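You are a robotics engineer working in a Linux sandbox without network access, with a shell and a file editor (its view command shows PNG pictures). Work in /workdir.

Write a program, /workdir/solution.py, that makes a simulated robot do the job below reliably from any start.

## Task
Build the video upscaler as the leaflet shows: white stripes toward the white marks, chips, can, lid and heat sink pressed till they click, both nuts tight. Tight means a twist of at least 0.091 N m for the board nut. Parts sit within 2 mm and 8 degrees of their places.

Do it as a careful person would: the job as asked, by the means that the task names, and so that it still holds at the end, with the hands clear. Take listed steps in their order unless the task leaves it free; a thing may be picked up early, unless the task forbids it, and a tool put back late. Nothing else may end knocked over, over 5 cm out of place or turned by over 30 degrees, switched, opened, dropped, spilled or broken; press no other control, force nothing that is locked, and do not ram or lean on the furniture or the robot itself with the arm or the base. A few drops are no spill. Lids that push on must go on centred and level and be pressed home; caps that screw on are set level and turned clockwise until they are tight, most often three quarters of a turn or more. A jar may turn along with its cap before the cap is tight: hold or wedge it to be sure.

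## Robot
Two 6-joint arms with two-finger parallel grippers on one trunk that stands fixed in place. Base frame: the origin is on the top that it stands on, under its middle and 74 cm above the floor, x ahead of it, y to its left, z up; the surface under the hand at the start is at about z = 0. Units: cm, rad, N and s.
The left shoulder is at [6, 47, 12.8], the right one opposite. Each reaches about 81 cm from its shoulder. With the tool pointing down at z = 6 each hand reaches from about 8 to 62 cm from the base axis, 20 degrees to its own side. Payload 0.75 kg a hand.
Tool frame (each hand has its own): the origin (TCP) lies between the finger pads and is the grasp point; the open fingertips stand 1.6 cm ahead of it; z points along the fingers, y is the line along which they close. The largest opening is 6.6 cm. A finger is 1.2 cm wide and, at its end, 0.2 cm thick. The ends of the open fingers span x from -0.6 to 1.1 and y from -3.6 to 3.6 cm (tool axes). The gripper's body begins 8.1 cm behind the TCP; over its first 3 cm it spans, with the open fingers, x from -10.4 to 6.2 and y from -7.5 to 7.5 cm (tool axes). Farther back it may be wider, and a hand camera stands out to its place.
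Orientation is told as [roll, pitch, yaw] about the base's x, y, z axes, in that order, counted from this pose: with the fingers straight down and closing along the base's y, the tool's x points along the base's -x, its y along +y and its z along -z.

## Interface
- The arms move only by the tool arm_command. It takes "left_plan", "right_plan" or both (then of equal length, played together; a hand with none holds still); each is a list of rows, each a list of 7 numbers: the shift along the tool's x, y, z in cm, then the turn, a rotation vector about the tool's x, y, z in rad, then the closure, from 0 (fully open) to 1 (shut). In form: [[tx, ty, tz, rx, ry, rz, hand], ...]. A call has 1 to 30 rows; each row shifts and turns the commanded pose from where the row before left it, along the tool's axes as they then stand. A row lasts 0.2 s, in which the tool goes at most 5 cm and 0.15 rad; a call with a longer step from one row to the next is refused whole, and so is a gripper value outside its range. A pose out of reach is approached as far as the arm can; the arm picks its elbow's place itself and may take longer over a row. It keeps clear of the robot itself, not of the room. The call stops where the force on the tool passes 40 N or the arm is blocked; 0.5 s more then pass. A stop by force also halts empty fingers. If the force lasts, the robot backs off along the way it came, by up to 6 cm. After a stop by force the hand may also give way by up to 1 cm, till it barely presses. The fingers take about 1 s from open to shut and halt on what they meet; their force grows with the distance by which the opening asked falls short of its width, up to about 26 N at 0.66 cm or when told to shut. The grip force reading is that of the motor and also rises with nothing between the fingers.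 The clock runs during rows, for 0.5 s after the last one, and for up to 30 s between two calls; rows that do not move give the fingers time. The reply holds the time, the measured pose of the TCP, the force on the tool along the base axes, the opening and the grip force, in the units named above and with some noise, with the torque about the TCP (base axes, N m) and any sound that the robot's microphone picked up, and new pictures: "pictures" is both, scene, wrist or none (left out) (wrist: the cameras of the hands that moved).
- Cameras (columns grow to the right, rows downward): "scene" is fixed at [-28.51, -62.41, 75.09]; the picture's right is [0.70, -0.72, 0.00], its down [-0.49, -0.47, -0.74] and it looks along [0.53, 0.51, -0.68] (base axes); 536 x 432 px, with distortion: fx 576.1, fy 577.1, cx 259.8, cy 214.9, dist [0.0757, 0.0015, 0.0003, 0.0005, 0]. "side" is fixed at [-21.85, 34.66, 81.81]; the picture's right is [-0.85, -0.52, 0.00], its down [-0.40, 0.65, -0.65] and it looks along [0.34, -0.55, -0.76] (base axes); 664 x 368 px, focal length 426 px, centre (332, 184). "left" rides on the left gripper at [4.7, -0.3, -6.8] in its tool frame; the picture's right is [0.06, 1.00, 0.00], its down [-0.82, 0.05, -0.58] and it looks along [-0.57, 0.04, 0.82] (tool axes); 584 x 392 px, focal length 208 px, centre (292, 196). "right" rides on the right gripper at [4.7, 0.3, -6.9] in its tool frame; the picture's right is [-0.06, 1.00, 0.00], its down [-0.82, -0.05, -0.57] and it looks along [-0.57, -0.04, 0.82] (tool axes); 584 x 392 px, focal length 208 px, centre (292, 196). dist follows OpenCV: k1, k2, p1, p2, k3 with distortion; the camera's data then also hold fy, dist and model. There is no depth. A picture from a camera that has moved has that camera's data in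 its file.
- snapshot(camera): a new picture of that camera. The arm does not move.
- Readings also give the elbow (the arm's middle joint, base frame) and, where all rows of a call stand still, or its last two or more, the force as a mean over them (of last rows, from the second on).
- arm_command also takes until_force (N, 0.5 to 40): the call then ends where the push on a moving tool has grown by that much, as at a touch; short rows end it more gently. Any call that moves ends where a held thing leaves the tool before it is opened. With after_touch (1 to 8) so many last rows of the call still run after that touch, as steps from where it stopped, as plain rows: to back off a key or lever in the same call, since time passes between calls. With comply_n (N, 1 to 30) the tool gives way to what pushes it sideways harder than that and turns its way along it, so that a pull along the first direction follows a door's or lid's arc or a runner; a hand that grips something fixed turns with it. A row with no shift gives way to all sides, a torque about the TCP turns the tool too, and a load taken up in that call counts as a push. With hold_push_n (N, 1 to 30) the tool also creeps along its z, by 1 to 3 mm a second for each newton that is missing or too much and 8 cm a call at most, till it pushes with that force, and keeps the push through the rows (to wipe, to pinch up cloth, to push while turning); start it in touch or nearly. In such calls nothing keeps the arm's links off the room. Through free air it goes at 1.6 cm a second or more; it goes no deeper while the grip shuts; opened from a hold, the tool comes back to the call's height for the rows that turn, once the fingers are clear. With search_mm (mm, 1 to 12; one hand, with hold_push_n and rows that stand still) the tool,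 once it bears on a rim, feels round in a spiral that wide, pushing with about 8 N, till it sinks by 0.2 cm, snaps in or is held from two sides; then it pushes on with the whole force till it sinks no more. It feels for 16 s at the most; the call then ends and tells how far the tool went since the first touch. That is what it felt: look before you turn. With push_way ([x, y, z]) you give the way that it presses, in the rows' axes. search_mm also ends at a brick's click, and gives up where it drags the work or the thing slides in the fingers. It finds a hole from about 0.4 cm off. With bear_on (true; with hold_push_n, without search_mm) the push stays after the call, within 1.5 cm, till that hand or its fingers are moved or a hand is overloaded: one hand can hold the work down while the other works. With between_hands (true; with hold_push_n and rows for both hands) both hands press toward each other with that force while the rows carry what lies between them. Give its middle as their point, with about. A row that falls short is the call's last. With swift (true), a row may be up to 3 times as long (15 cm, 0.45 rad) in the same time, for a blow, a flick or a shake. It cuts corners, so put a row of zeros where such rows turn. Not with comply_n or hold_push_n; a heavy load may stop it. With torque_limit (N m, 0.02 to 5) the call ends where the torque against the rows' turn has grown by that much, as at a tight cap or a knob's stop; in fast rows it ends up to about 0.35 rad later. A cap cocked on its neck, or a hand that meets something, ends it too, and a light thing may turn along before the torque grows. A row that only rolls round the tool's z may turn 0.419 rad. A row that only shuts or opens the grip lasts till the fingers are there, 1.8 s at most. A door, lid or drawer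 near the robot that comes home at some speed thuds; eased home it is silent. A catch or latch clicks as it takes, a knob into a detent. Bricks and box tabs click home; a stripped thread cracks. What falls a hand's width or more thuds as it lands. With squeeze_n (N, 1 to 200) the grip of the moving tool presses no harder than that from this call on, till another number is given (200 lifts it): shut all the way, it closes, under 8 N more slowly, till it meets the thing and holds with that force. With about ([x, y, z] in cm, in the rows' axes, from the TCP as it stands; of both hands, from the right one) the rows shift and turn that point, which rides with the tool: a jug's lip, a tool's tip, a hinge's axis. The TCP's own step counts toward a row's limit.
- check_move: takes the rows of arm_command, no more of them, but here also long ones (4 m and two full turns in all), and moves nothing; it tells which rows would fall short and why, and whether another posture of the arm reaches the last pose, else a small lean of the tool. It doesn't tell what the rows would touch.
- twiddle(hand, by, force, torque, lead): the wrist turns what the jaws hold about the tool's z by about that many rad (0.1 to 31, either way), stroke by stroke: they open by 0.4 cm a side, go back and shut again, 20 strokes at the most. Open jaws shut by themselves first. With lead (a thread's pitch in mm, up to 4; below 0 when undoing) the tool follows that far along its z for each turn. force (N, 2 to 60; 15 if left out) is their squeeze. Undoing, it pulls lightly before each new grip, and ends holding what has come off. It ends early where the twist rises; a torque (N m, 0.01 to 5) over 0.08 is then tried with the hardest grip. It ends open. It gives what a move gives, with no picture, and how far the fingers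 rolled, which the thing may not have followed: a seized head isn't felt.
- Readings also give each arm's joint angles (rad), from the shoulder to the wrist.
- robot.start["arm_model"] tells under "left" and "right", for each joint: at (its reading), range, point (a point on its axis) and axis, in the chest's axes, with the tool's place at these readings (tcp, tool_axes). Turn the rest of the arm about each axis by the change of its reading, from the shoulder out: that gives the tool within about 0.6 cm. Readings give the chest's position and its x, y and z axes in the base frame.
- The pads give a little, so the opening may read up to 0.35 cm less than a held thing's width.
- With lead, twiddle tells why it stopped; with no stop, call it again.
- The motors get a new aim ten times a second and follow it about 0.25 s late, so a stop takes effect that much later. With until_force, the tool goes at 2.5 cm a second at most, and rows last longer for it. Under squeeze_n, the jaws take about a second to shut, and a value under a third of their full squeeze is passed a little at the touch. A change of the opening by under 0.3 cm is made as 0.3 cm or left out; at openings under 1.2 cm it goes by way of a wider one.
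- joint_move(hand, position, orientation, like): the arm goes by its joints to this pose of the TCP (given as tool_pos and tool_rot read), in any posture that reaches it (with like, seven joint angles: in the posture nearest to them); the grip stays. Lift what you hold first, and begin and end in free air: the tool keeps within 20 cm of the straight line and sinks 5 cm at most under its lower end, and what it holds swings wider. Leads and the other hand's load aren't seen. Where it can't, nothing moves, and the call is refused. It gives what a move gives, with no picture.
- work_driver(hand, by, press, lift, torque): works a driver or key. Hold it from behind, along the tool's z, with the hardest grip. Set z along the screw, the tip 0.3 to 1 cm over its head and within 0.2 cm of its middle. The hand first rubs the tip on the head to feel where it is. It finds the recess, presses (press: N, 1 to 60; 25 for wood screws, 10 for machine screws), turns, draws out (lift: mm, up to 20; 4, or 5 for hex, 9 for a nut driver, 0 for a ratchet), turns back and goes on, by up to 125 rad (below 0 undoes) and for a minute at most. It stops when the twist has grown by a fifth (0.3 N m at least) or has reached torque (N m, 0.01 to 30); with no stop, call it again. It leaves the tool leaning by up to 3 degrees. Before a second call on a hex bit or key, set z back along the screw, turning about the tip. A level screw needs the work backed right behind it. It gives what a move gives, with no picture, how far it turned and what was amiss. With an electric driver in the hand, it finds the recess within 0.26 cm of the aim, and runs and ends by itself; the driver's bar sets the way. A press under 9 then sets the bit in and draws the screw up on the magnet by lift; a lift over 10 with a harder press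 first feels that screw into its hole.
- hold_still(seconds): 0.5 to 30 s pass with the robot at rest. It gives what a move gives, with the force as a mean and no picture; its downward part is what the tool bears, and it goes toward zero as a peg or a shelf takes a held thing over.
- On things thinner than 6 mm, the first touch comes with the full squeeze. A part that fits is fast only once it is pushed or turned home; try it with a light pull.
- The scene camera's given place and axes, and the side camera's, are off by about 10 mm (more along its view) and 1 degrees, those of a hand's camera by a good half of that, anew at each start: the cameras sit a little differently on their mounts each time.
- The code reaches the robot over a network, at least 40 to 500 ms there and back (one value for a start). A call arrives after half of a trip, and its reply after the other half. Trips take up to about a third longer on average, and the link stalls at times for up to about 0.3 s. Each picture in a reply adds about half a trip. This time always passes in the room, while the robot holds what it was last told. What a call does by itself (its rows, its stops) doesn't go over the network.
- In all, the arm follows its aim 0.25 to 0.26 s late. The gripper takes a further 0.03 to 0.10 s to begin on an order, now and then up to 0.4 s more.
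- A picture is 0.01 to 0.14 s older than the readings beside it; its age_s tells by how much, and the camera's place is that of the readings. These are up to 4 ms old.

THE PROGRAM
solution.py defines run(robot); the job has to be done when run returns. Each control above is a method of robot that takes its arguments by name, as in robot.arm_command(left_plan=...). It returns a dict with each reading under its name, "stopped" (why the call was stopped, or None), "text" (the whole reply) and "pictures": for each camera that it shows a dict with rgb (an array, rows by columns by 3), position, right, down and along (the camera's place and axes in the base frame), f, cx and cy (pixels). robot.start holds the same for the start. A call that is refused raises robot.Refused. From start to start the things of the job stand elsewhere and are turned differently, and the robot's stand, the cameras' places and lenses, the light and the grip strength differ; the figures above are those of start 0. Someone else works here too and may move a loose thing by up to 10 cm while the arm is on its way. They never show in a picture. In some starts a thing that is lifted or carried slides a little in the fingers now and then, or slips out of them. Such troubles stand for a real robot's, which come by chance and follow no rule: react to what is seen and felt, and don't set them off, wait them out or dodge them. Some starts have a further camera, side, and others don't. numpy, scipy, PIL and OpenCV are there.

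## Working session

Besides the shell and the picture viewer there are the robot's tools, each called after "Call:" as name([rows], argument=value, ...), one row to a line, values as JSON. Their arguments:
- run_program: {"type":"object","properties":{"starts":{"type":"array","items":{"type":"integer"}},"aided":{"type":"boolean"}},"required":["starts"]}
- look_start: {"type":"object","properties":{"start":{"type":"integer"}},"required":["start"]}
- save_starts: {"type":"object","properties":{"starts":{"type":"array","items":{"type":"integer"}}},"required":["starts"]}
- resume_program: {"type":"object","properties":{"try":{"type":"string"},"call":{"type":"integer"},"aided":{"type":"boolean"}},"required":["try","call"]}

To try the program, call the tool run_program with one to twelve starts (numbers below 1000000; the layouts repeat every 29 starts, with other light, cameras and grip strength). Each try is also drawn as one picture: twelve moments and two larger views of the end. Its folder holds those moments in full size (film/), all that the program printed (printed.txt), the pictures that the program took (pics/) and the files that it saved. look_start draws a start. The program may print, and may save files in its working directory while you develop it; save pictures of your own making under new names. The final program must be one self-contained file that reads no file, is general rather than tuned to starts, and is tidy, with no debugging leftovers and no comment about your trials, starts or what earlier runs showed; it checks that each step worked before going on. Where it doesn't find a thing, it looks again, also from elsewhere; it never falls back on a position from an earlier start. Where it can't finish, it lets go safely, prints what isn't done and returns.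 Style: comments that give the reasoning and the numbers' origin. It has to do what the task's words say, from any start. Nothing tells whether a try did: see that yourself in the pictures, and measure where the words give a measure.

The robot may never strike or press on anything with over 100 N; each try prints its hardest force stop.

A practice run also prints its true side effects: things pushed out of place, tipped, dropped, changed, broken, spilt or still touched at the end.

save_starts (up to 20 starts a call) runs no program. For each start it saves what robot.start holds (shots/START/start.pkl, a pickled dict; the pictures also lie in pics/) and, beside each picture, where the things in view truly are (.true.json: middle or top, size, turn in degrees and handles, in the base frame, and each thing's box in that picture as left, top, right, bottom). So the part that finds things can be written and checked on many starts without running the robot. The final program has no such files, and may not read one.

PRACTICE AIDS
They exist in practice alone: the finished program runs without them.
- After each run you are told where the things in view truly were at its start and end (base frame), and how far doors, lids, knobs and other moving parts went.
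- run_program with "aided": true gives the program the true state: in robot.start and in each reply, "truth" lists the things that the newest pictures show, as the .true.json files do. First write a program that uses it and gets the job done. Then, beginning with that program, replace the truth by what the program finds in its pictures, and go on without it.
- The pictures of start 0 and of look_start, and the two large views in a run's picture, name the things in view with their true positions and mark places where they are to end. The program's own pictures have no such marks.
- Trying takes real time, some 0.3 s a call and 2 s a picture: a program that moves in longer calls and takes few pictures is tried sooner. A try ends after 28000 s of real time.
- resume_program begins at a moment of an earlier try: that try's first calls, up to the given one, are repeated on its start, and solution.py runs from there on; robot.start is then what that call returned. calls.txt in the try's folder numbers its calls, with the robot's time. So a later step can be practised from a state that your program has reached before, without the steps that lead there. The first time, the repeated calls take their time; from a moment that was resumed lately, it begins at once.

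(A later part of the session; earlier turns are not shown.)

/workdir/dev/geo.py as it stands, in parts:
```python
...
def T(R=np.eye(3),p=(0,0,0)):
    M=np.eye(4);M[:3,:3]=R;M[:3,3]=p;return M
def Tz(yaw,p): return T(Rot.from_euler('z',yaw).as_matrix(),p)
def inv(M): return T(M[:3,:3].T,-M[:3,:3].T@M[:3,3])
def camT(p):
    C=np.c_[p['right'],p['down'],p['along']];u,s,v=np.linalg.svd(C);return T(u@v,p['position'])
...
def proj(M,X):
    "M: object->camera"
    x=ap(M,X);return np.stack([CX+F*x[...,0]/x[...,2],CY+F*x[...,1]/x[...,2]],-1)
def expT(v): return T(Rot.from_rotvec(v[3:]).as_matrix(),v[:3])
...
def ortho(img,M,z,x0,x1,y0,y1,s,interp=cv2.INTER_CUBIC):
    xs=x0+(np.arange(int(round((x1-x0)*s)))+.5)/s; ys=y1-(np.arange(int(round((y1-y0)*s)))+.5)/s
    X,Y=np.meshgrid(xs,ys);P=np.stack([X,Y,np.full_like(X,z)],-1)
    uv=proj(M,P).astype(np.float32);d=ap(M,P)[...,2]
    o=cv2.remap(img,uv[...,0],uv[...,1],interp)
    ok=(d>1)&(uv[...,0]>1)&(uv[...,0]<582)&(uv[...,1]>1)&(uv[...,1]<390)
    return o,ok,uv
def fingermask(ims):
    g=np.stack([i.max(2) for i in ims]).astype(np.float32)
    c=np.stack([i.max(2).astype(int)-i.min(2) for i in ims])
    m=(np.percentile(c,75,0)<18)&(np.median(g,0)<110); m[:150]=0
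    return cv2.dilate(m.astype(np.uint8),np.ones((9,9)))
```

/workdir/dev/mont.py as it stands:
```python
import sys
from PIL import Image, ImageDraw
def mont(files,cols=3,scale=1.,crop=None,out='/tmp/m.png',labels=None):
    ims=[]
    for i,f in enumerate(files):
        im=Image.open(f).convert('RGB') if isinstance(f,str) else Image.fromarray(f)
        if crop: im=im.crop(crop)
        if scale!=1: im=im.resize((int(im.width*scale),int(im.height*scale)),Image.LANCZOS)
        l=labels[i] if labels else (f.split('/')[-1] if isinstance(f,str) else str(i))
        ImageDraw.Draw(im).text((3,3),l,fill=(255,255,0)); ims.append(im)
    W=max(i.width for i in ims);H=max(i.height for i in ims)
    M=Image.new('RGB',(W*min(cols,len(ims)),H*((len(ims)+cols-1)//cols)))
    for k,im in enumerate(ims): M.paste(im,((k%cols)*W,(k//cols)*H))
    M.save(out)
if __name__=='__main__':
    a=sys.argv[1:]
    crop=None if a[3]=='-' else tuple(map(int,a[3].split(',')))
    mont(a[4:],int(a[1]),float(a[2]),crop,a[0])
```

View /tmp/m.png

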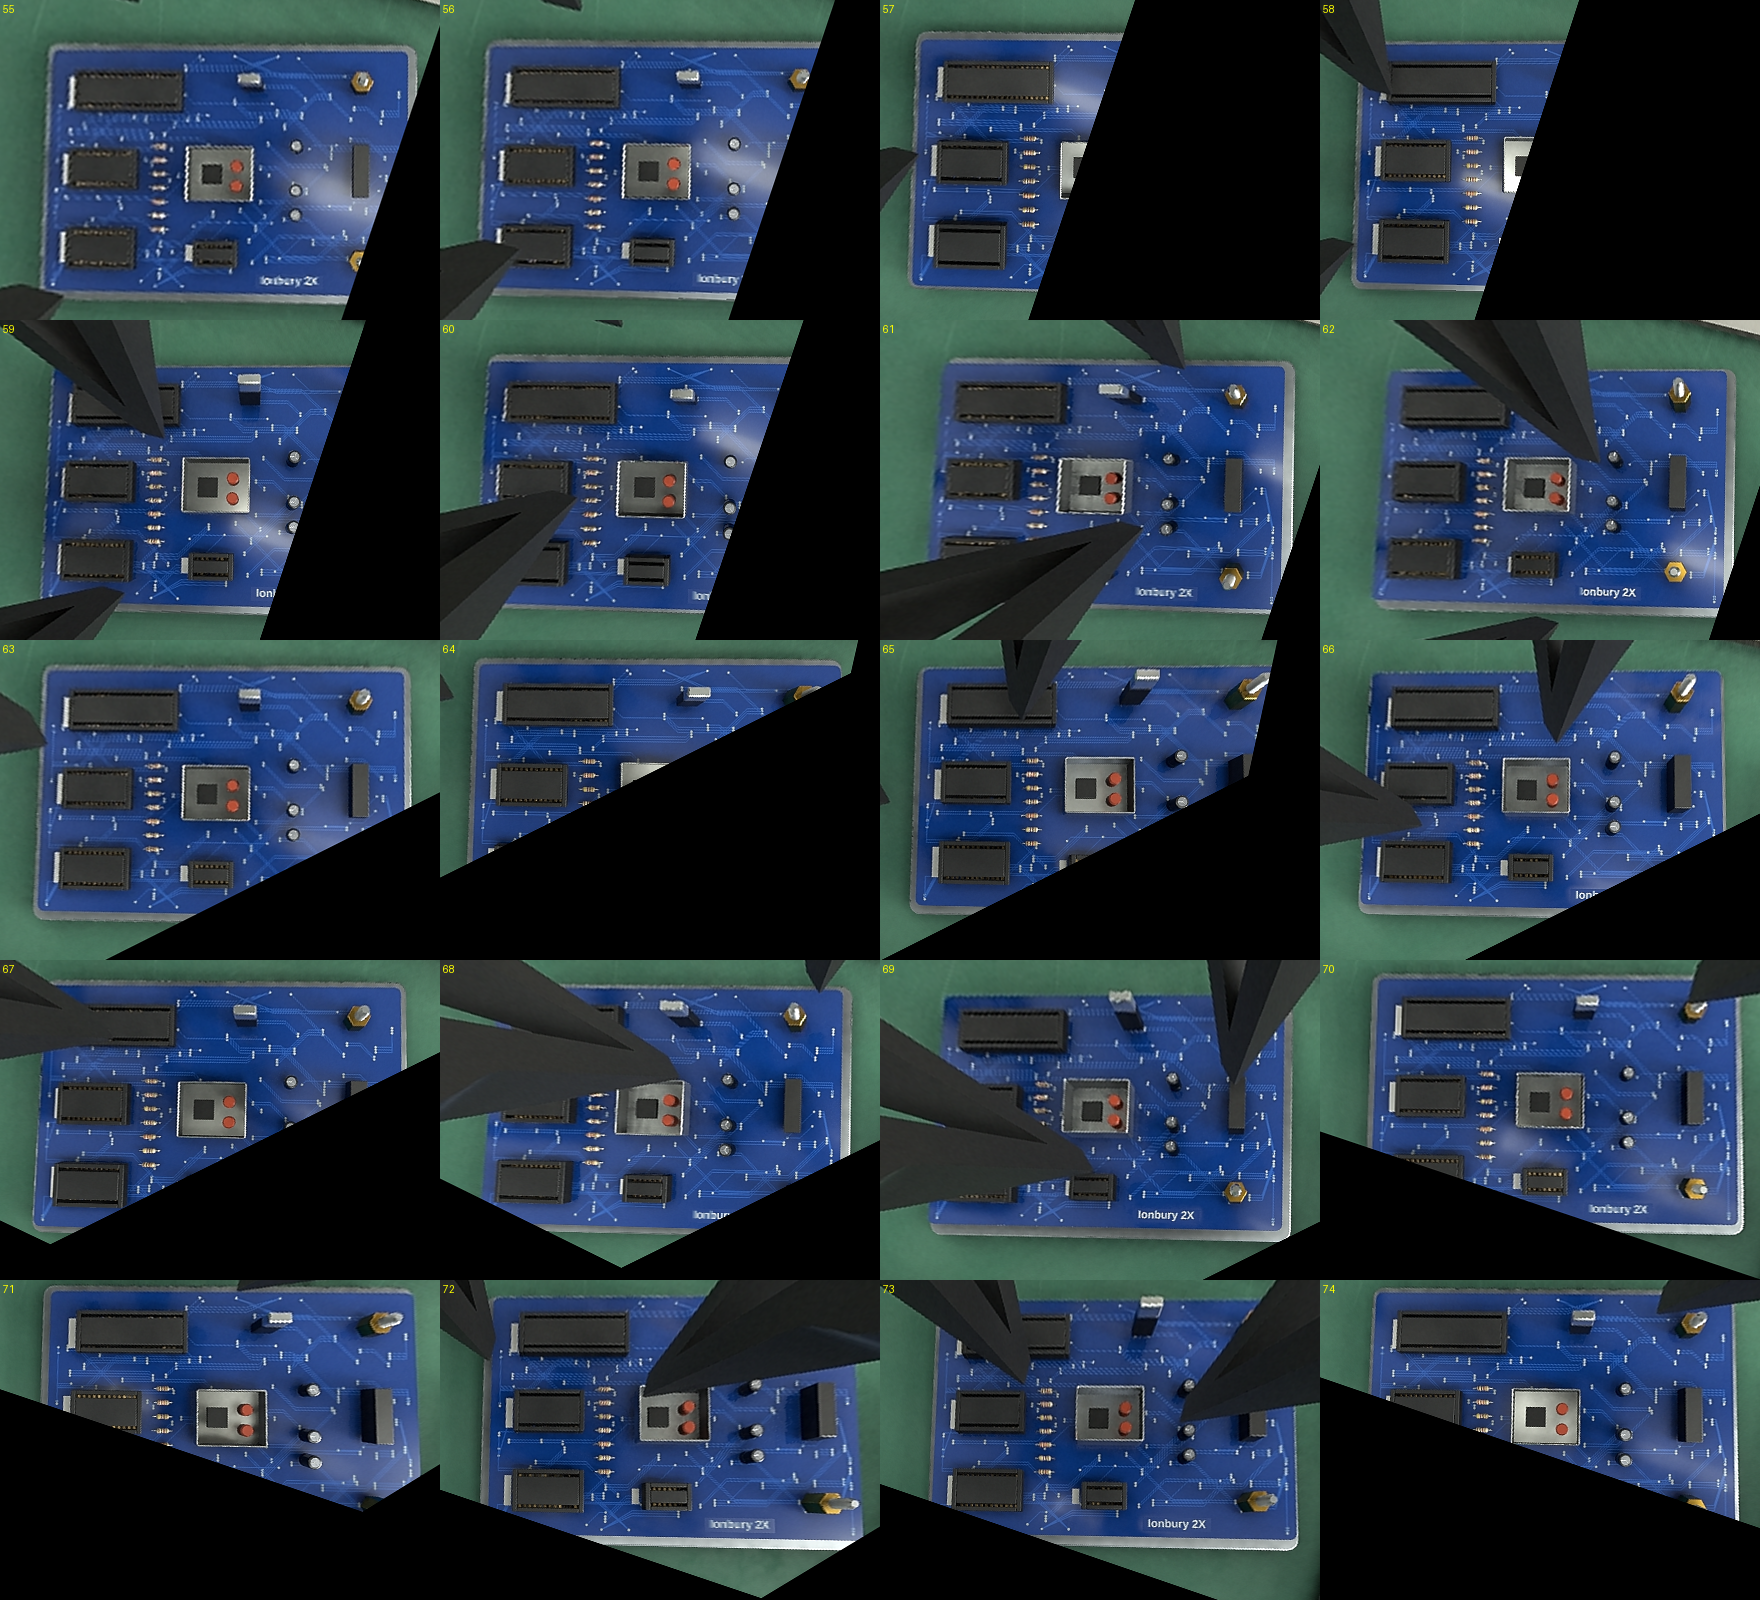

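```bash
cd /workdir; cat > dev/ba.py <<'EOF'
import sys; sys.path.insert(0,'dev')
from geo import *
import geo
from mont import mont
from scipy.sparse import lil_matrix
L=pickle.load(open('runs/005_start31/log.pkl','rb'))
ims=[l[2]['pictures']['right']['rgb'] for l in L]
B=Tz(np.radians(-75),[18.4,-.2,0])
ks=list(range(55,103))
fm=fingermask([ims[k] for k in ks])
M={k:inv(camT(L[k][2]['pictures']['right']))@B for k in ks}
S=25;Z=1.0;box=(-11,11,-8,8)
def feat(k):
    o,ok,uv=ortho(ims[k],M[k],Z,*box,S)
    ok&=cv2.remap(fm,uv[...,0],uv[...,1],cv2.INTER_NEAREST)==0
    o=o.astype(np.float32)
    blue=(o[...,2]>1.35*o[...,0]+12)&(o[...,2]>1.15*o[...,1])
    b=cv2.morphologyEx(blue.astype(np.uint8),cv2.MORPH_CLOSE,cv2.getStructuringElement(cv2.MORPH_ELLIPSE,(7,7)))
    b=cv2.erode(b,np.ones((5,5)))
    g=np.log(o[...,0]+o[...,1]+60)
    w=(b>0)&ok;wf=w.astype(np.float32)
    g=cv2.GaussianBlur(g,(0,0),1.)-cv2.GaussianBlur(g*wf,(0,0),5)/(cv2.GaussianBlur(wf,(0,0),5)+1e-6)
    J=np.linalg.norm(np.gradient(uv,axis=0),axis=2)*np.linalg.norm(np.gradient(uv,axis=1),axis=2)
    return g*wf,wf,o,J
def topx(P): return np.stack([(P[...,0]-box[0])*S-.5,(box[3]-P[...,1])*S-.5],-1)
def toxy(u): return np.stack([(u[...,0]+.5)/S+box[0],box[3]-(u[...,1]+.5)/S,np.full(u.shape[:-1],Z)],-1)
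def match(ref,rw,g,w,h,r,step):
    out=[]
    for y in range(h+r,ref.shape[0]-h-r,step):
        for x in range(h+r,ref.shape[1]-h-r,step):
            t=ref[y-h:y+h+1,x-h:x+h+1]
            if rw[y-h:y+h+1,x-h:x+h+1].mean()<.6 or w[y-h:y+h+1,x-h:x+h+1].mean()<.6 or t.std()<.03: continue
            c=cv2.matchTemplate(g[y-h-r:y+h+r+1,x-h-r:x+h+r+1],t,cv2.TM_CCOEFF_NORMED)
            j,i=np.unravel_index(c.argmax(),c.shape)
            if c[j,i]<.55 or not(0<i<2*r and 0<j<2*r): continue
            dx=.5*(c[j,i-1]-c[j,i+1])/(c[j,i-1]-2*c[j,i]+c[j,i+1]);dy=.5*(c[j-1,i]-c[j+1,i])/(c[j-1,i]-2*c[j,i]+c[j+1,i])
            out.append((x,y,x+i-r+dx,y+j-r+dy))
    return np.array(out).reshape(-1,4)
def pnp(k,m):
    P=toxy(m[:,:2]);uv=proj(M[k],toxy(m[:,2:]))
    M0=M[k]
    for fs in (3,.5):
        r=least_squares(lambda v:(proj(expT(v)@M0,P)-uv).ravel(),np.zeros(6),loss='cauchy',f_scale=fs);M0=expT(r.x)@M0
    M[k]=M0;return np.median(abs(r.fun))
done=[63];Fs={63:feat(63)}
def mosaic():
    W=sum(Fs[k][1]*Fs[k][3] for k in done);return (sum(Fs[k][0]*Fs[k][3] for k in done)/(W+1e-6)).astype(np.float32),(W>0).astype(np.float32)
for k in [70,62,56]+ks:
    if k in done: continue
    ref,rw=mosaic()
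    for h,r in ((25,25),(18,6)):
        g,w,o,J=feat(k);m=match(ref,rw,g,w,h,r,20)
        if len(m)<12: break
        e=pnp(k,m)
    else:
        if e<.4: done.append(k);Fs[k]=feat(k)
    print(k,len(m),round(e,2),k in done)
for it in range(3):
    ref,rw=mosaic();obs=[]
    for n,k in enumerate(done):
        m=match(ref,rw,*Fs[k][:2],12,4,18);uv=proj(M[k],toxy(m[:,2:]))
        obs+=[(n,(a[0],a[1]),u) for a,u in zip(m,uv)]
    keys=sorted({o[1] for o in obs});ki={k:i for i,k in enumerate(keys)}
    P0=toxy(np.array(keys));ci=np.array([o[0] for o in obs]);pi=np.array([ki[o[1]] for o in obs]);UV=np.array([o[2] for o in obs])
    nc=len(done);M0=np.array([M[k] for k in done])
    def res(x):
        P=P0.copy();P[:,:2]+=x[6*nc:-3].reshape(-1,2)
        v=x[:6*nc].reshape(-1,6);X=np.einsum('nij,nj->ni',M0[ci,:3,:3],P[pi])+M0[ci,:3,3]
        X=Rot.from_rotvec(v[ci,3:]).apply(X)+v[ci,:3]
        return np.r_[((F+x[-1])*X[:,:2]/X[:,2:]+[CX+x[-3],CY+x[-2]]-UV).ravel(),.01*x[6*nc:-3],x[-3:]*(1e3 if it<2 else 0)]
    x=np.zeros(6*nc+2*len(keys)+3)
    from scipy.optimize._numdiff import approx_derivative,group_columns
    Sp=lil_matrix((len(res(x)),len(x)));ar=np.arange(len(obs))
    for d in (0,1):
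        for j in range(6): Sp[2*ar+d,6*ci+j]=1
        for j in range(2): Sp[2*ar+d,6*nc+2*pi+j]=1
        for j in range(3): Sp[2*ar+d,len(x)-1-j]=1
    for j in range(2*len(keys)+3): Sp[2*len(obs)+j,6*nc+j]=1
    gr=group_columns(Sp)
    for _ in range(6):
        r=res(x);J=approx_derivative(res,x,sparsity=(Sp,gr),abs_step=1e-5);w=1/(1+(r/.25)**2);w[2*len(obs):]=1
        A=(J.T@J.multiply(w[:,None])).toarray();x-=np.linalg.solve(A+1e-6*np.eye(len(x)),J.T@(w*r))
    print(len(obs),np.median(abs(res(x)[:2*len(obs)])),x[-3:])
    if it<2:
        for n,k in enumerate(done): M[k]=expT(x[6*n:6*n+6])@M[k];Fs[k]=feat(k)
pickle.dump({k:M[k] for k in done},open('dev/M31.pkl','wb'))
ref,rw=mosaic();cv2.imwrite('/tmp/m.png',cv2.resize(np.clip(60+ref*400,0,255).astype(np.uint8),None,fx=2.5,fy=2.5,interpolation=cv2.INTER_CUBIC))
EOF
time python3 dev/ba.py | tr '\n' ';'
```

```text
70 142 0.1 True;62 147 0.17 True;56 141 0.13 True;55 10 0.13 False;57 57 0.18 True;58 57 0.15 True;59 114 0.08 True;60 108 0.15 True;61 157 0.18 True;64 67 0.12 True;65 108 0.16 True;66 148 0.09 True;67 123 0.12 True;68 147 0.12 True;69 141 0.07 True;71 126 0.13 True;72 132 0.19 True;73 143 0.11 True;74 120 0.09 True;75 109 0.08 True;76 161 0.09 True;77 1 0.09 False;78 0 0.09 False;79 0 0.09 False;80 0 0.09 False;81 0 0.09 False;82 1 0.09 False;83 1 0.09 False;84 0 0.09 False;85 0 0.09 False;86 0 0.09 False;87 2 0.09 False;88 2 0.09 False;89 1 0.09 False;90 2 0.09 False;91 155 0.08 True;92 76 0.08 True;93 72 0.12 True;94 74 0.08 True;95 130 0.1 True;96 123 0.13 True;97 86 0.11 True;98 106 0.11 True;99 0 0.11 False;100 1 0.11 False;101 107 0.1 True;102 160 0.07 True;4120 0.04753389995173052 [-8.35086337e-07 -1.35687533e-07  4.38616581e-08];4110 0.0418128809199203 [-4.03456561e-07 -4.15442931e-07  1.90322236e-07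];4110 0.04163866731249044 [-0.01740204 -0.05163085 -0.02612777];
real	0m15.401s
user	0m15.029s
sys	0m0.643s
```

View /tmp/m.png

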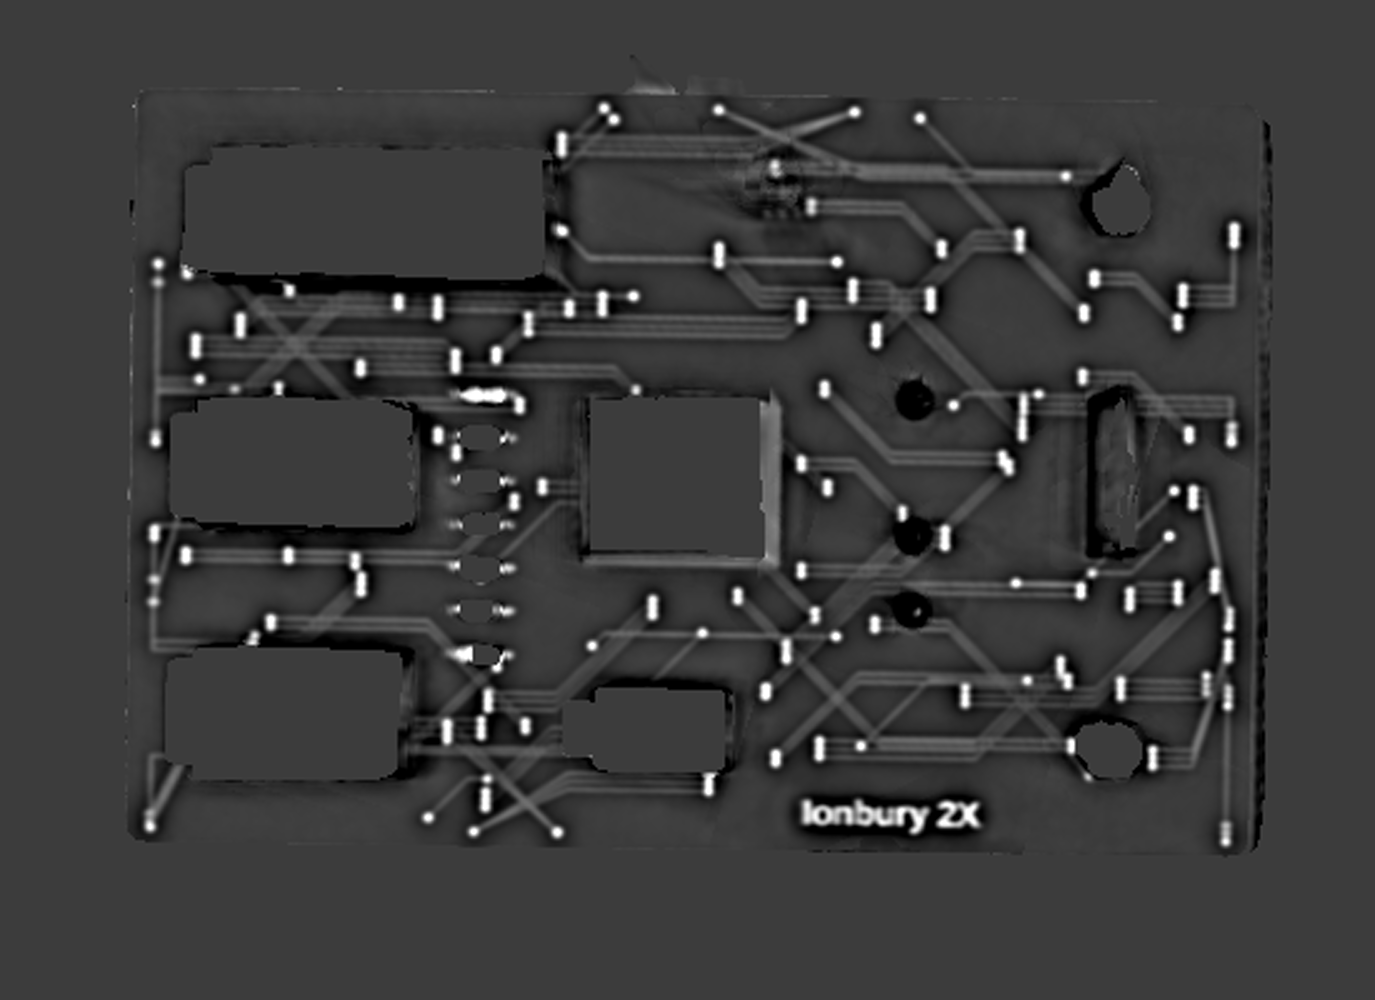

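```bash
cd /workdir; cat > dev/ba2.py <<'EOF'
src=open('dev/ba.py').read()
exec(src[:src.index('done=[63]')])
M.update(pickle.load(open('dev/M31.pkl','rb')));done=list(pickle.load(open('dev/M31.pkl','rb')))
Fs={k:feat(k) for k in done}
exec(src[src.index('def mosaic'):src.index('for k in [70')])
ref,rw=mosaic()
for k in ks:
    if k in done: continue
    best=(-1,)
    M0=M[k]
    for a in range(-6,7,2):
        M[k]=M0@Tz(np.radians(a),[0,0,0]);g,w,o,J=feat(k)
        c=cv2.matchTemplate(np.pad(cv2.GaussianBlur(g,(0,0),2),60),cv2.GaussianBlur(ref,(0,0),2),cv2.TM_CCORR);j,i=np.unravel_index(c.argmax(),c.shape)
        if c.max()>best[0]: best=(c.max(),M[k]@Tz(0,[(i-60)/S,-(j-60)/S,0]),a,i-60,j-60)
    M[k]=best[1];e=9
    for h,r in ((25,14),(18,6),(12,4)):
        g,w,o,J=feat(k);m=match(ref,rw,g,w,h,r,16)
        if len(m)<12: break
        e=pnp(k,m)
    else:
        if e<.4: done.append(k);Fs[k]=feat(k)
    print(k,best[2:],len(m),round(e,2),k in done)
exec(src[src.index('for it in range(3)'):].replace('M31','M31b'))
EOF
python3 dev/ba2.py | tr '\n' ';'
cat > dev/ba3.py <<'EOF'
import sys; sys.path.insert(0,'dev')
from geo import *
L=pickle.load(open('runs/005_start31/log.pkl','rb'))
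ims=[l[2]['pictures']['right']['rgb'] for l in L]
M=pickle.load(open('dev/M31b.pkl','rb'))
fm=fingermask([ims[k] for k in M])
def stack(z,box,S,ks=None,minres=0):
    O=[];W=[]
    for k in ks or M:
        o,ok,uv=ortho(ims[k].astype(np.float32),M[k],z,*box,S)
        ok&=cv2.remap(fm,uv[...,0],uv[...,1],cv2.INTER_NEAREST)==0
        J=np.minimum(np.linalg.norm(np.gradient(uv,axis=0),axis=2),np.linalg.norm(np.gradient(uv,axis=1),axis=2))*S
        O.append(o);W.append(ok*(J>minres)*J**4)
    return np.array(O),np.array(W)
def mean(z,box,S,**k):
    O,W=stack(z,box,S,**k);return (O*W[...,None]).sum(0)/(W.sum(0)[...,None]+1e-9)
if __name__=='__main__':
    S=30;box=(-11,11,-8,8);o=mean(1.,box,S);b=o[...,2]-.5*o[...,0]-.5*o[...,1]
    def edge(p0,p1,n):
        P=[]
        for t in np.linspace(0,1,40):
            c=np.array(p0)*(1-t)+np.array(p1)*t;s=np.arange(-.8,.8,.01);Q=c+s[:,None]*np.array(n)
            v=cv2.remap(b.astype(np.float32),((Q[:,0]-box[0])*S-.5).astype(np.float32)[None],((box[3]-Q[:,1])*S-.5).astype(np.float32)[None],cv2.INTER_CUBIC)[0]
            g=-np.gradient(cv2.GaussianBlur(v[None],(0,0),3)[0]);i=g.argmax();w=np.clip(g-.4*g[i],0,None)*(abs(s-s[i])<.15);P.append(c+(w@s/w.sum())*np.array(n))
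        return np.array(P)
    E=[edge((-8,6.4),(8,6.4),(0,1)),edge((-8,-5.5),(8,-5.5),(0,-1)),edge((9.1,-4.5),(9.1,5.5),(1,0)),edge((-8.9,-4.5),(-8.9,5.5),(-1,0))]
    def res(x):
        R=Rot.from_euler('z',x[2]).as_matrix()[:2,:2];Q=[(e-x[:2])@R for e in E]
        return np.r_[Q[0][:,1]-x[4],Q[1][:,1]+x[4],Q[2][:,0]-x[3],Q[3][:,0]+x[3]]
    r=least_squares(res,[0,0,0,9,6],loss='cauchy',f_scale=.02);print(r.x,np.median(abs(r.fun)))
    x=r.x;s=(x[3]-x[4])/3
    print('scale',x[3]/9,x[4]/6,s)
    s=(x[3]+x[4])/15
    G=Tz(x[2],[x[0],x[1],1.])
    M2={}
    for k in M:
        m=M[k]@G;m[:3,3]/=s;M2[k]=m   # origin on the PCB top
    pickle.dump(M2,open('dev/M31c.pkl','wb'))
EOF
python3 dev/ba3.py
```

```text
55 (0, np.int64(6), np.int64(25)) 217 0.06 True;77 (0, np.int64(18), np.int64(36)) 207 0.05 True;78 (0, np.int64(10), np.int64(29)) 103 0.06 True;79 (0, np.int64(13), np.int64(29)) 75 0.07 True;80 (0, np.int64(16), np.int64(30)) 165 0.07 True;81 (0, np.int64(12), np.int64(29)) 185 0.06 True;82 (0, np.int64(16), np.int64(28)) 201 0.06 True;83 (0, np.int64(20), np.int64(29)) 217 0.04 True;84 (0, np.int64(39), np.int64(33)) 201 0.05 True;85 (0, np.int64(31), np.int64(30)) 114 0.06 True;86 (0, np.int64(35), np.int64(29)) 141 0.06 True;87 (0, np.int64(37), np.int64(28)) 151 0.07 True;88 (0, np.int64(33), np.int64(29)) 153 0.07 True;89 (-2, np.int64(38), np.int64(23)) 179 0.06 True;90 (0, np.int64(40), np.int64(27)) 198 0.05 True;99 (0, np.int64(13), np.int64(-29)) 157 0.05 True;100 (0, np.int64(11), np.int64(-36)) 189 0.08 True;6106 0.04318112292352794 [-1.00667914e-06 -1.14633804e-07 -1.39749976e-07];6128 0.043361004359624644 [-1.00461417e-06 -1.85583182e-07 -6.37371047e-08];6120 0.04301039738892598 [-0.03294216 -0.06635331 -0.07196265];[ 0.08437897  0.44644729 -0.01448004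  9.05902233  6.10671016] 0.0009650492062993621
scale 1.00655803676452 1.0177850269115678 0.9841040564704242
```

```bash
cd /workdir; cat > dev/view.py <<'EOF'
import sys; sys.path.insert(0,'dev')
import ba3
from ba3 import *
from mont import mont
import os
ba3.M.update(pickle.load(open(os.environ.get('MF','dev/M31c.pkl'),'rb')))
def grid(o,box,S,step=1.,gam=.7,sub=.1):
    o=(np.clip(o/255,0,1)**gam*255).astype(np.uint8).copy()
    for x in np.arange(np.ceil(box[0]/sub),box[1]/sub)*sub:
        u=int(round((x-box[0])*S-.5));big=abs(x/step-round(x/step))<1e-6
        cv2.line(o,(u,o.shape[0]-(12 if big else 5)),(u,o.shape[0]),(255,255,0),1)
        if big: cv2.putText(o,f'{x:g}',(u-8,o.shape[0]-15),0,.4,(255,255,0))
    for y in np.arange(np.ceil(box[2]/sub),box[3]/sub)*sub:
        v=int(round((box[3]-y)*S-.5));big=abs(y/step-round(y/step))<1e-6
        cv2.line(o,(0,v),(12 if big else 5,v),(255,255,0),1)
        if big: cv2.putText(o,f'{y:g}',(14,v+4),0,.4,(255,255,0))
    return o
if __name__=='__main__':
    box=tuple(map(float,sys.argv[1].split(',')));S=float(sys.argv[2]);cols=int(sys.argv[3]);zs=list(map(float,sys.argv[4:]))
    mont([grid(mean(z,box,S),box,S) for z in zs],cols,labels=[str(z) for z in zs])
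EOF
python3 dev/view.py -10.5,10.5,-7.5,7.5 45 2 0 -0.4 0.5 0.8
```

```text
(no output)
```

View /tmp/m.png

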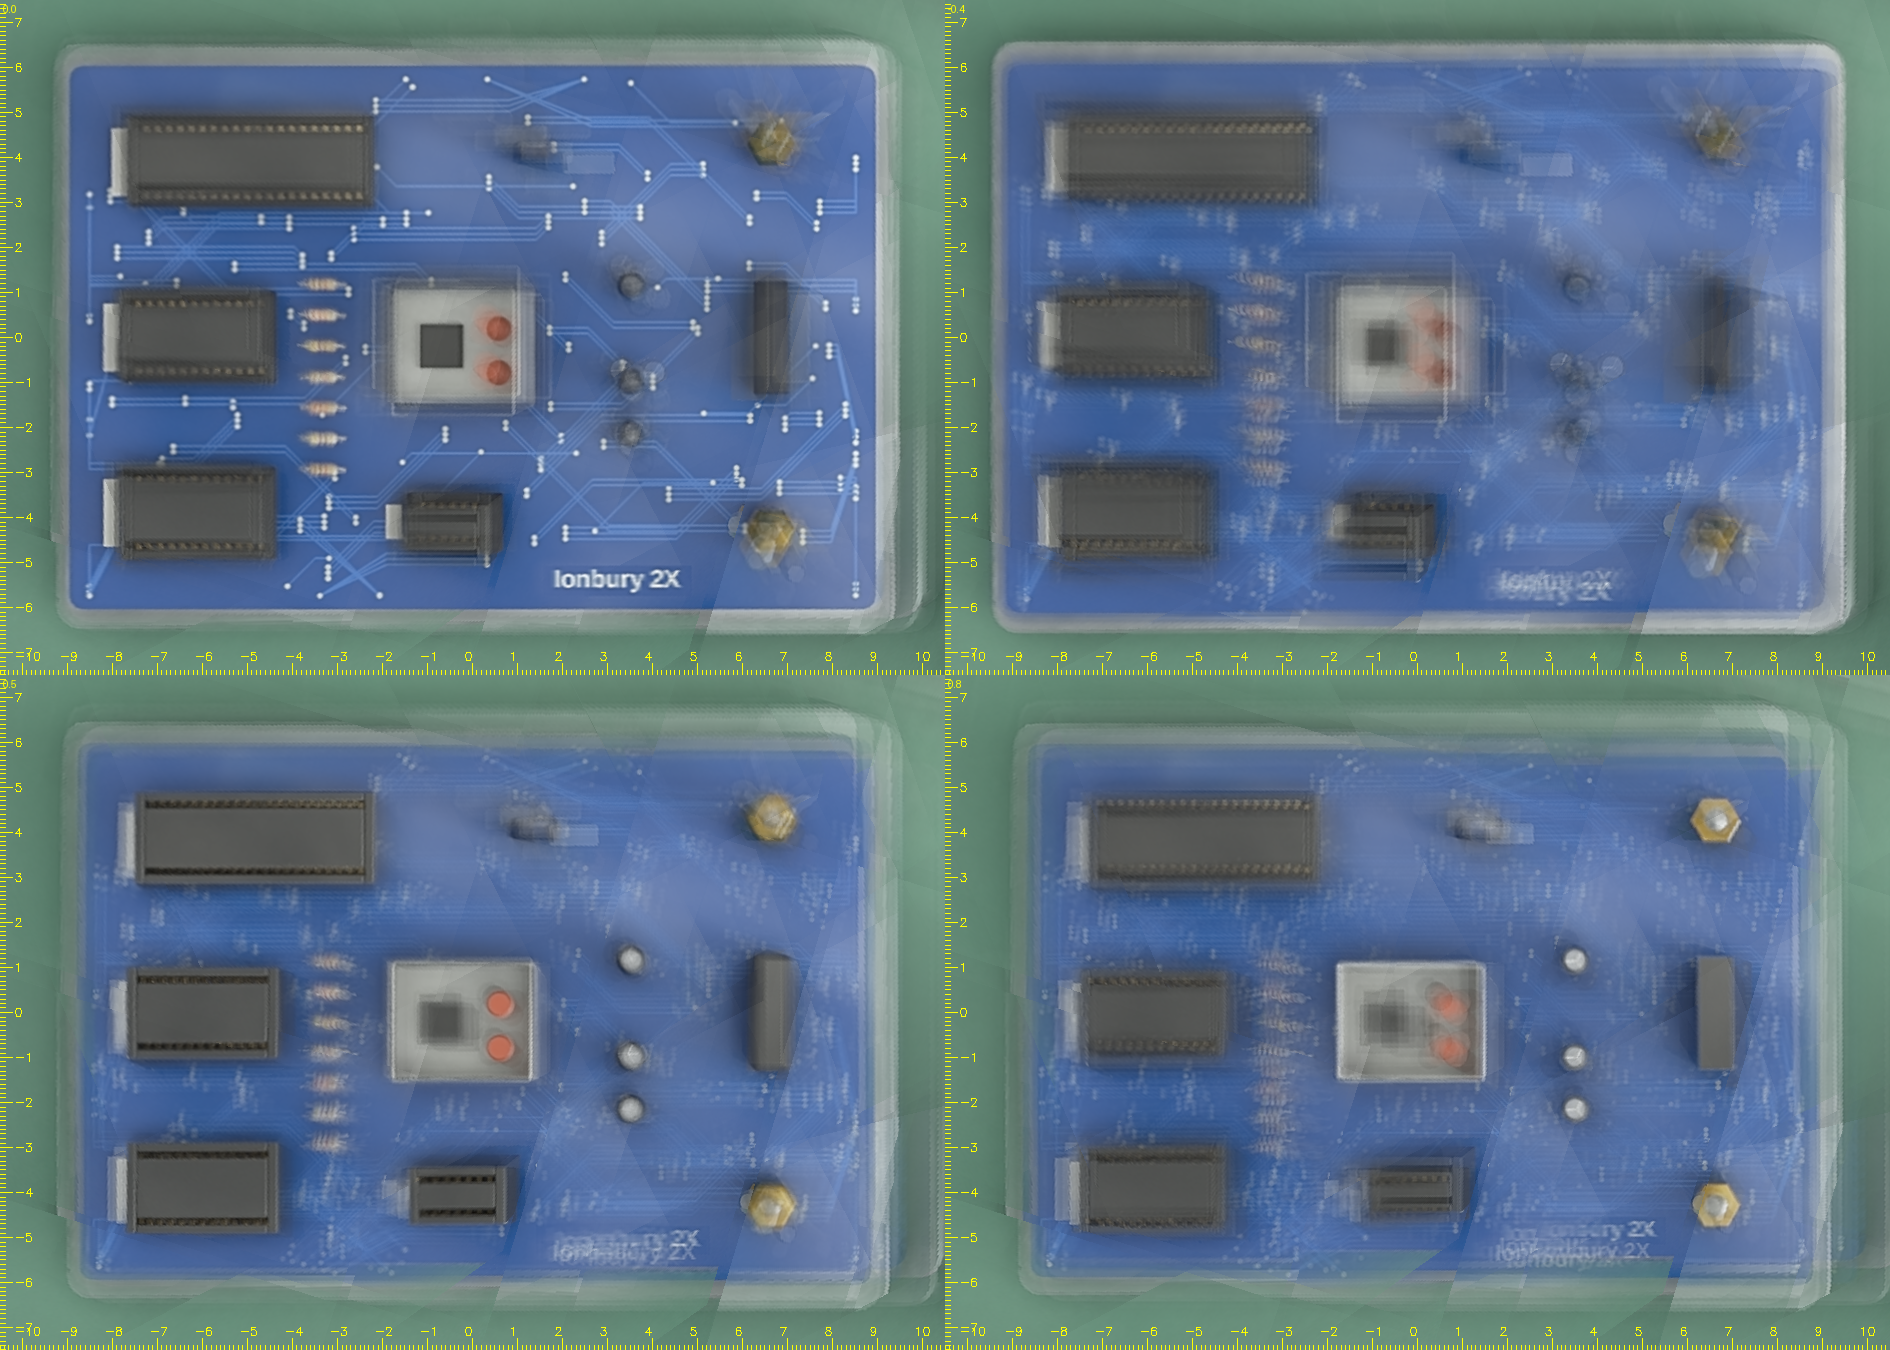

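```bash
cd /workdir; sed -i 's|s=(x\[3\]+x\[4\])/15$|s=(x[3]+x[4])/15.4|' dev/ba3.py; python3 dev/ba3.py; python3 dev/view.py -8.8,-3.8,-1.6,1.6 120 3 0.2 0.3 0.4 0.45 0.5 0.6; cp /tmp/m.png /tmp/m2.png;  python3 dev/view.py -2.5,2.5,-5.6,1.8 90 4 0.3 0.5 0.6 0.75
```

```text
[ 0.08437897  0.44644729 -0.01448004  9.05902233  6.10671016] 0.0009650492062993621
scale 1.00655803676452 1.0177850269115678 0.9841040564704242
```

View /tmp/m2.png

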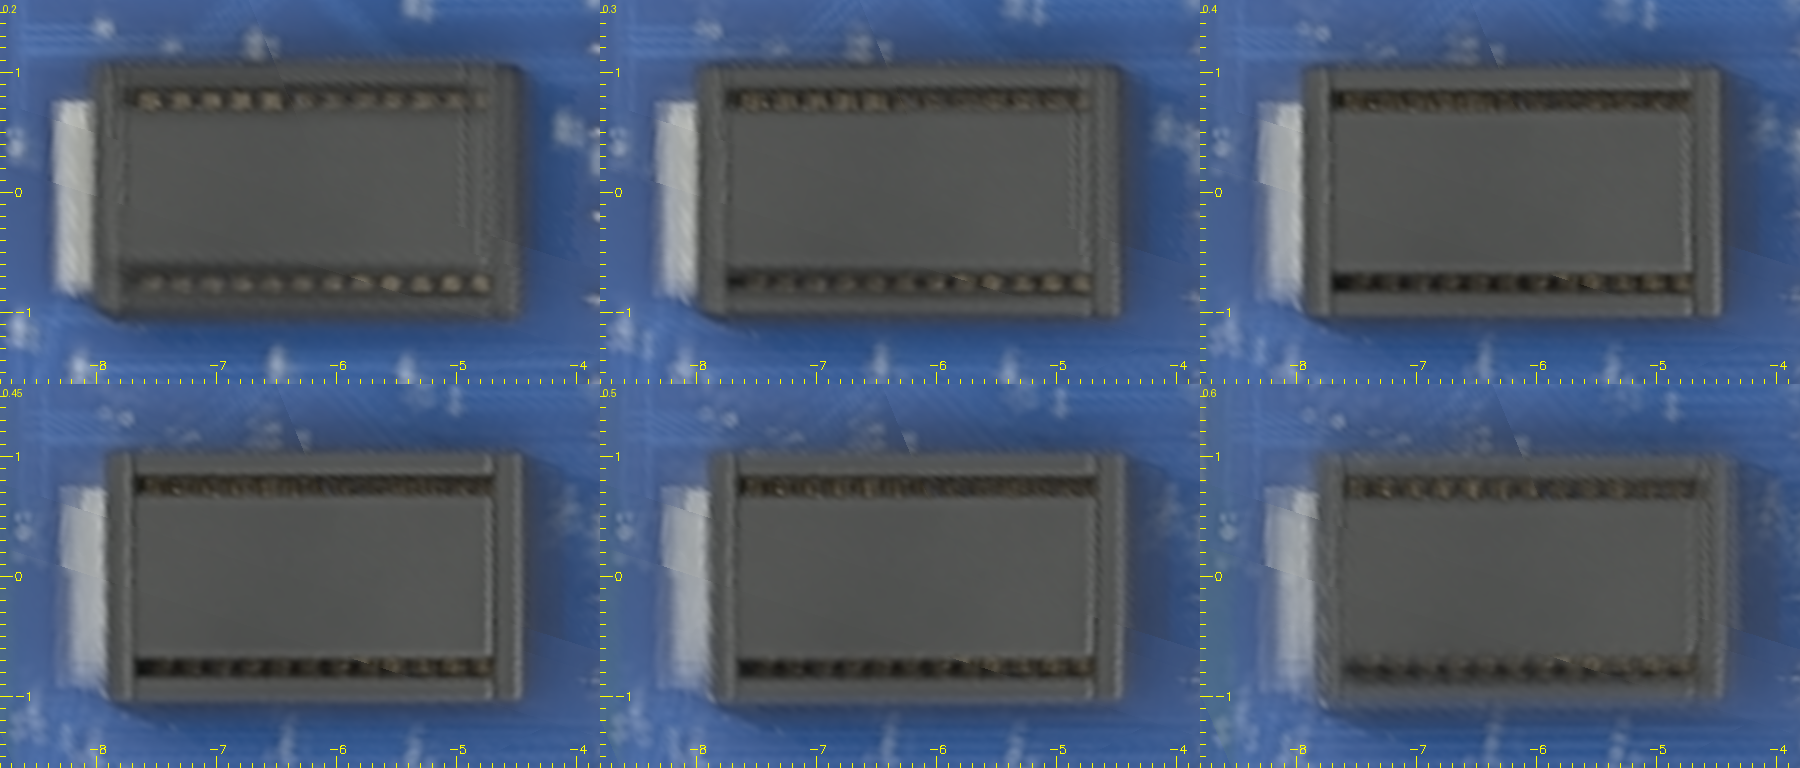

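View /tmp/m.png

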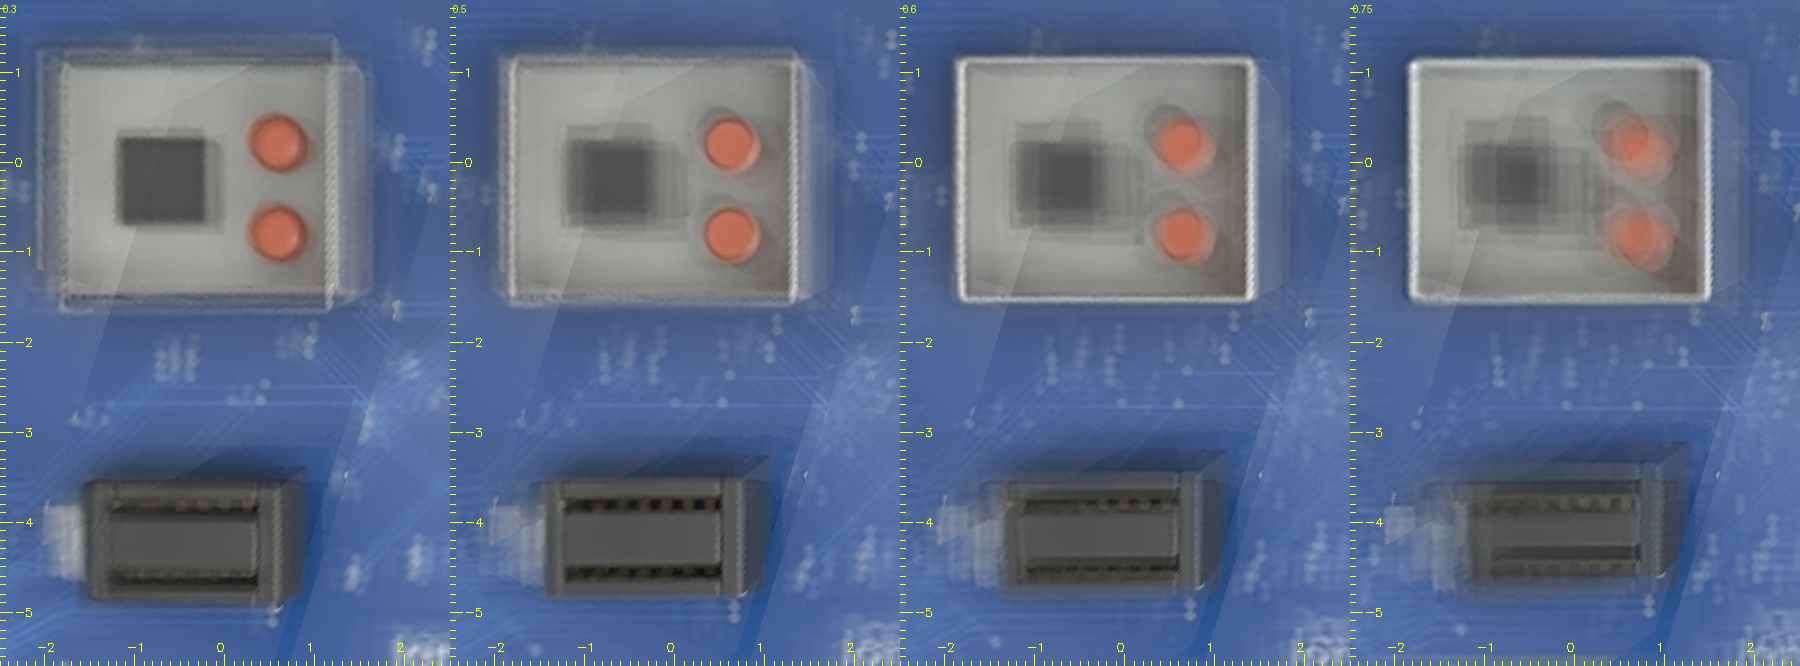

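```bash
cd /workdir; python3 dev/view.py -8.8,1.2,-5.6,5.6 85 2 0.0 0.45 ; cp /tmp/m.png /tmp/m2.png; cat > /tmp/t.py <<'EOF'
import sys; sys.path.insert(0,'dev')
from view import *
O=[];l=[]
for box,zs in (((0,3,3,5.6),(0,1.,1.3,1.5,1.7,1.9)),((5.3,8.3,3.1,5.7),(0.0,.8,.9,1.5,1.8,2.0)),((5.3,8.3,-5.7,-3.1),(0.0,.8,.9,1.5,1.8,2.0))):
    for z in zs: O.append(grid(mean(z,box,105),box,105));l.append(str(z))
mont(O,6,labels=l)
EOF
python3 /tmp/t.py
```

```text
(no output)
```

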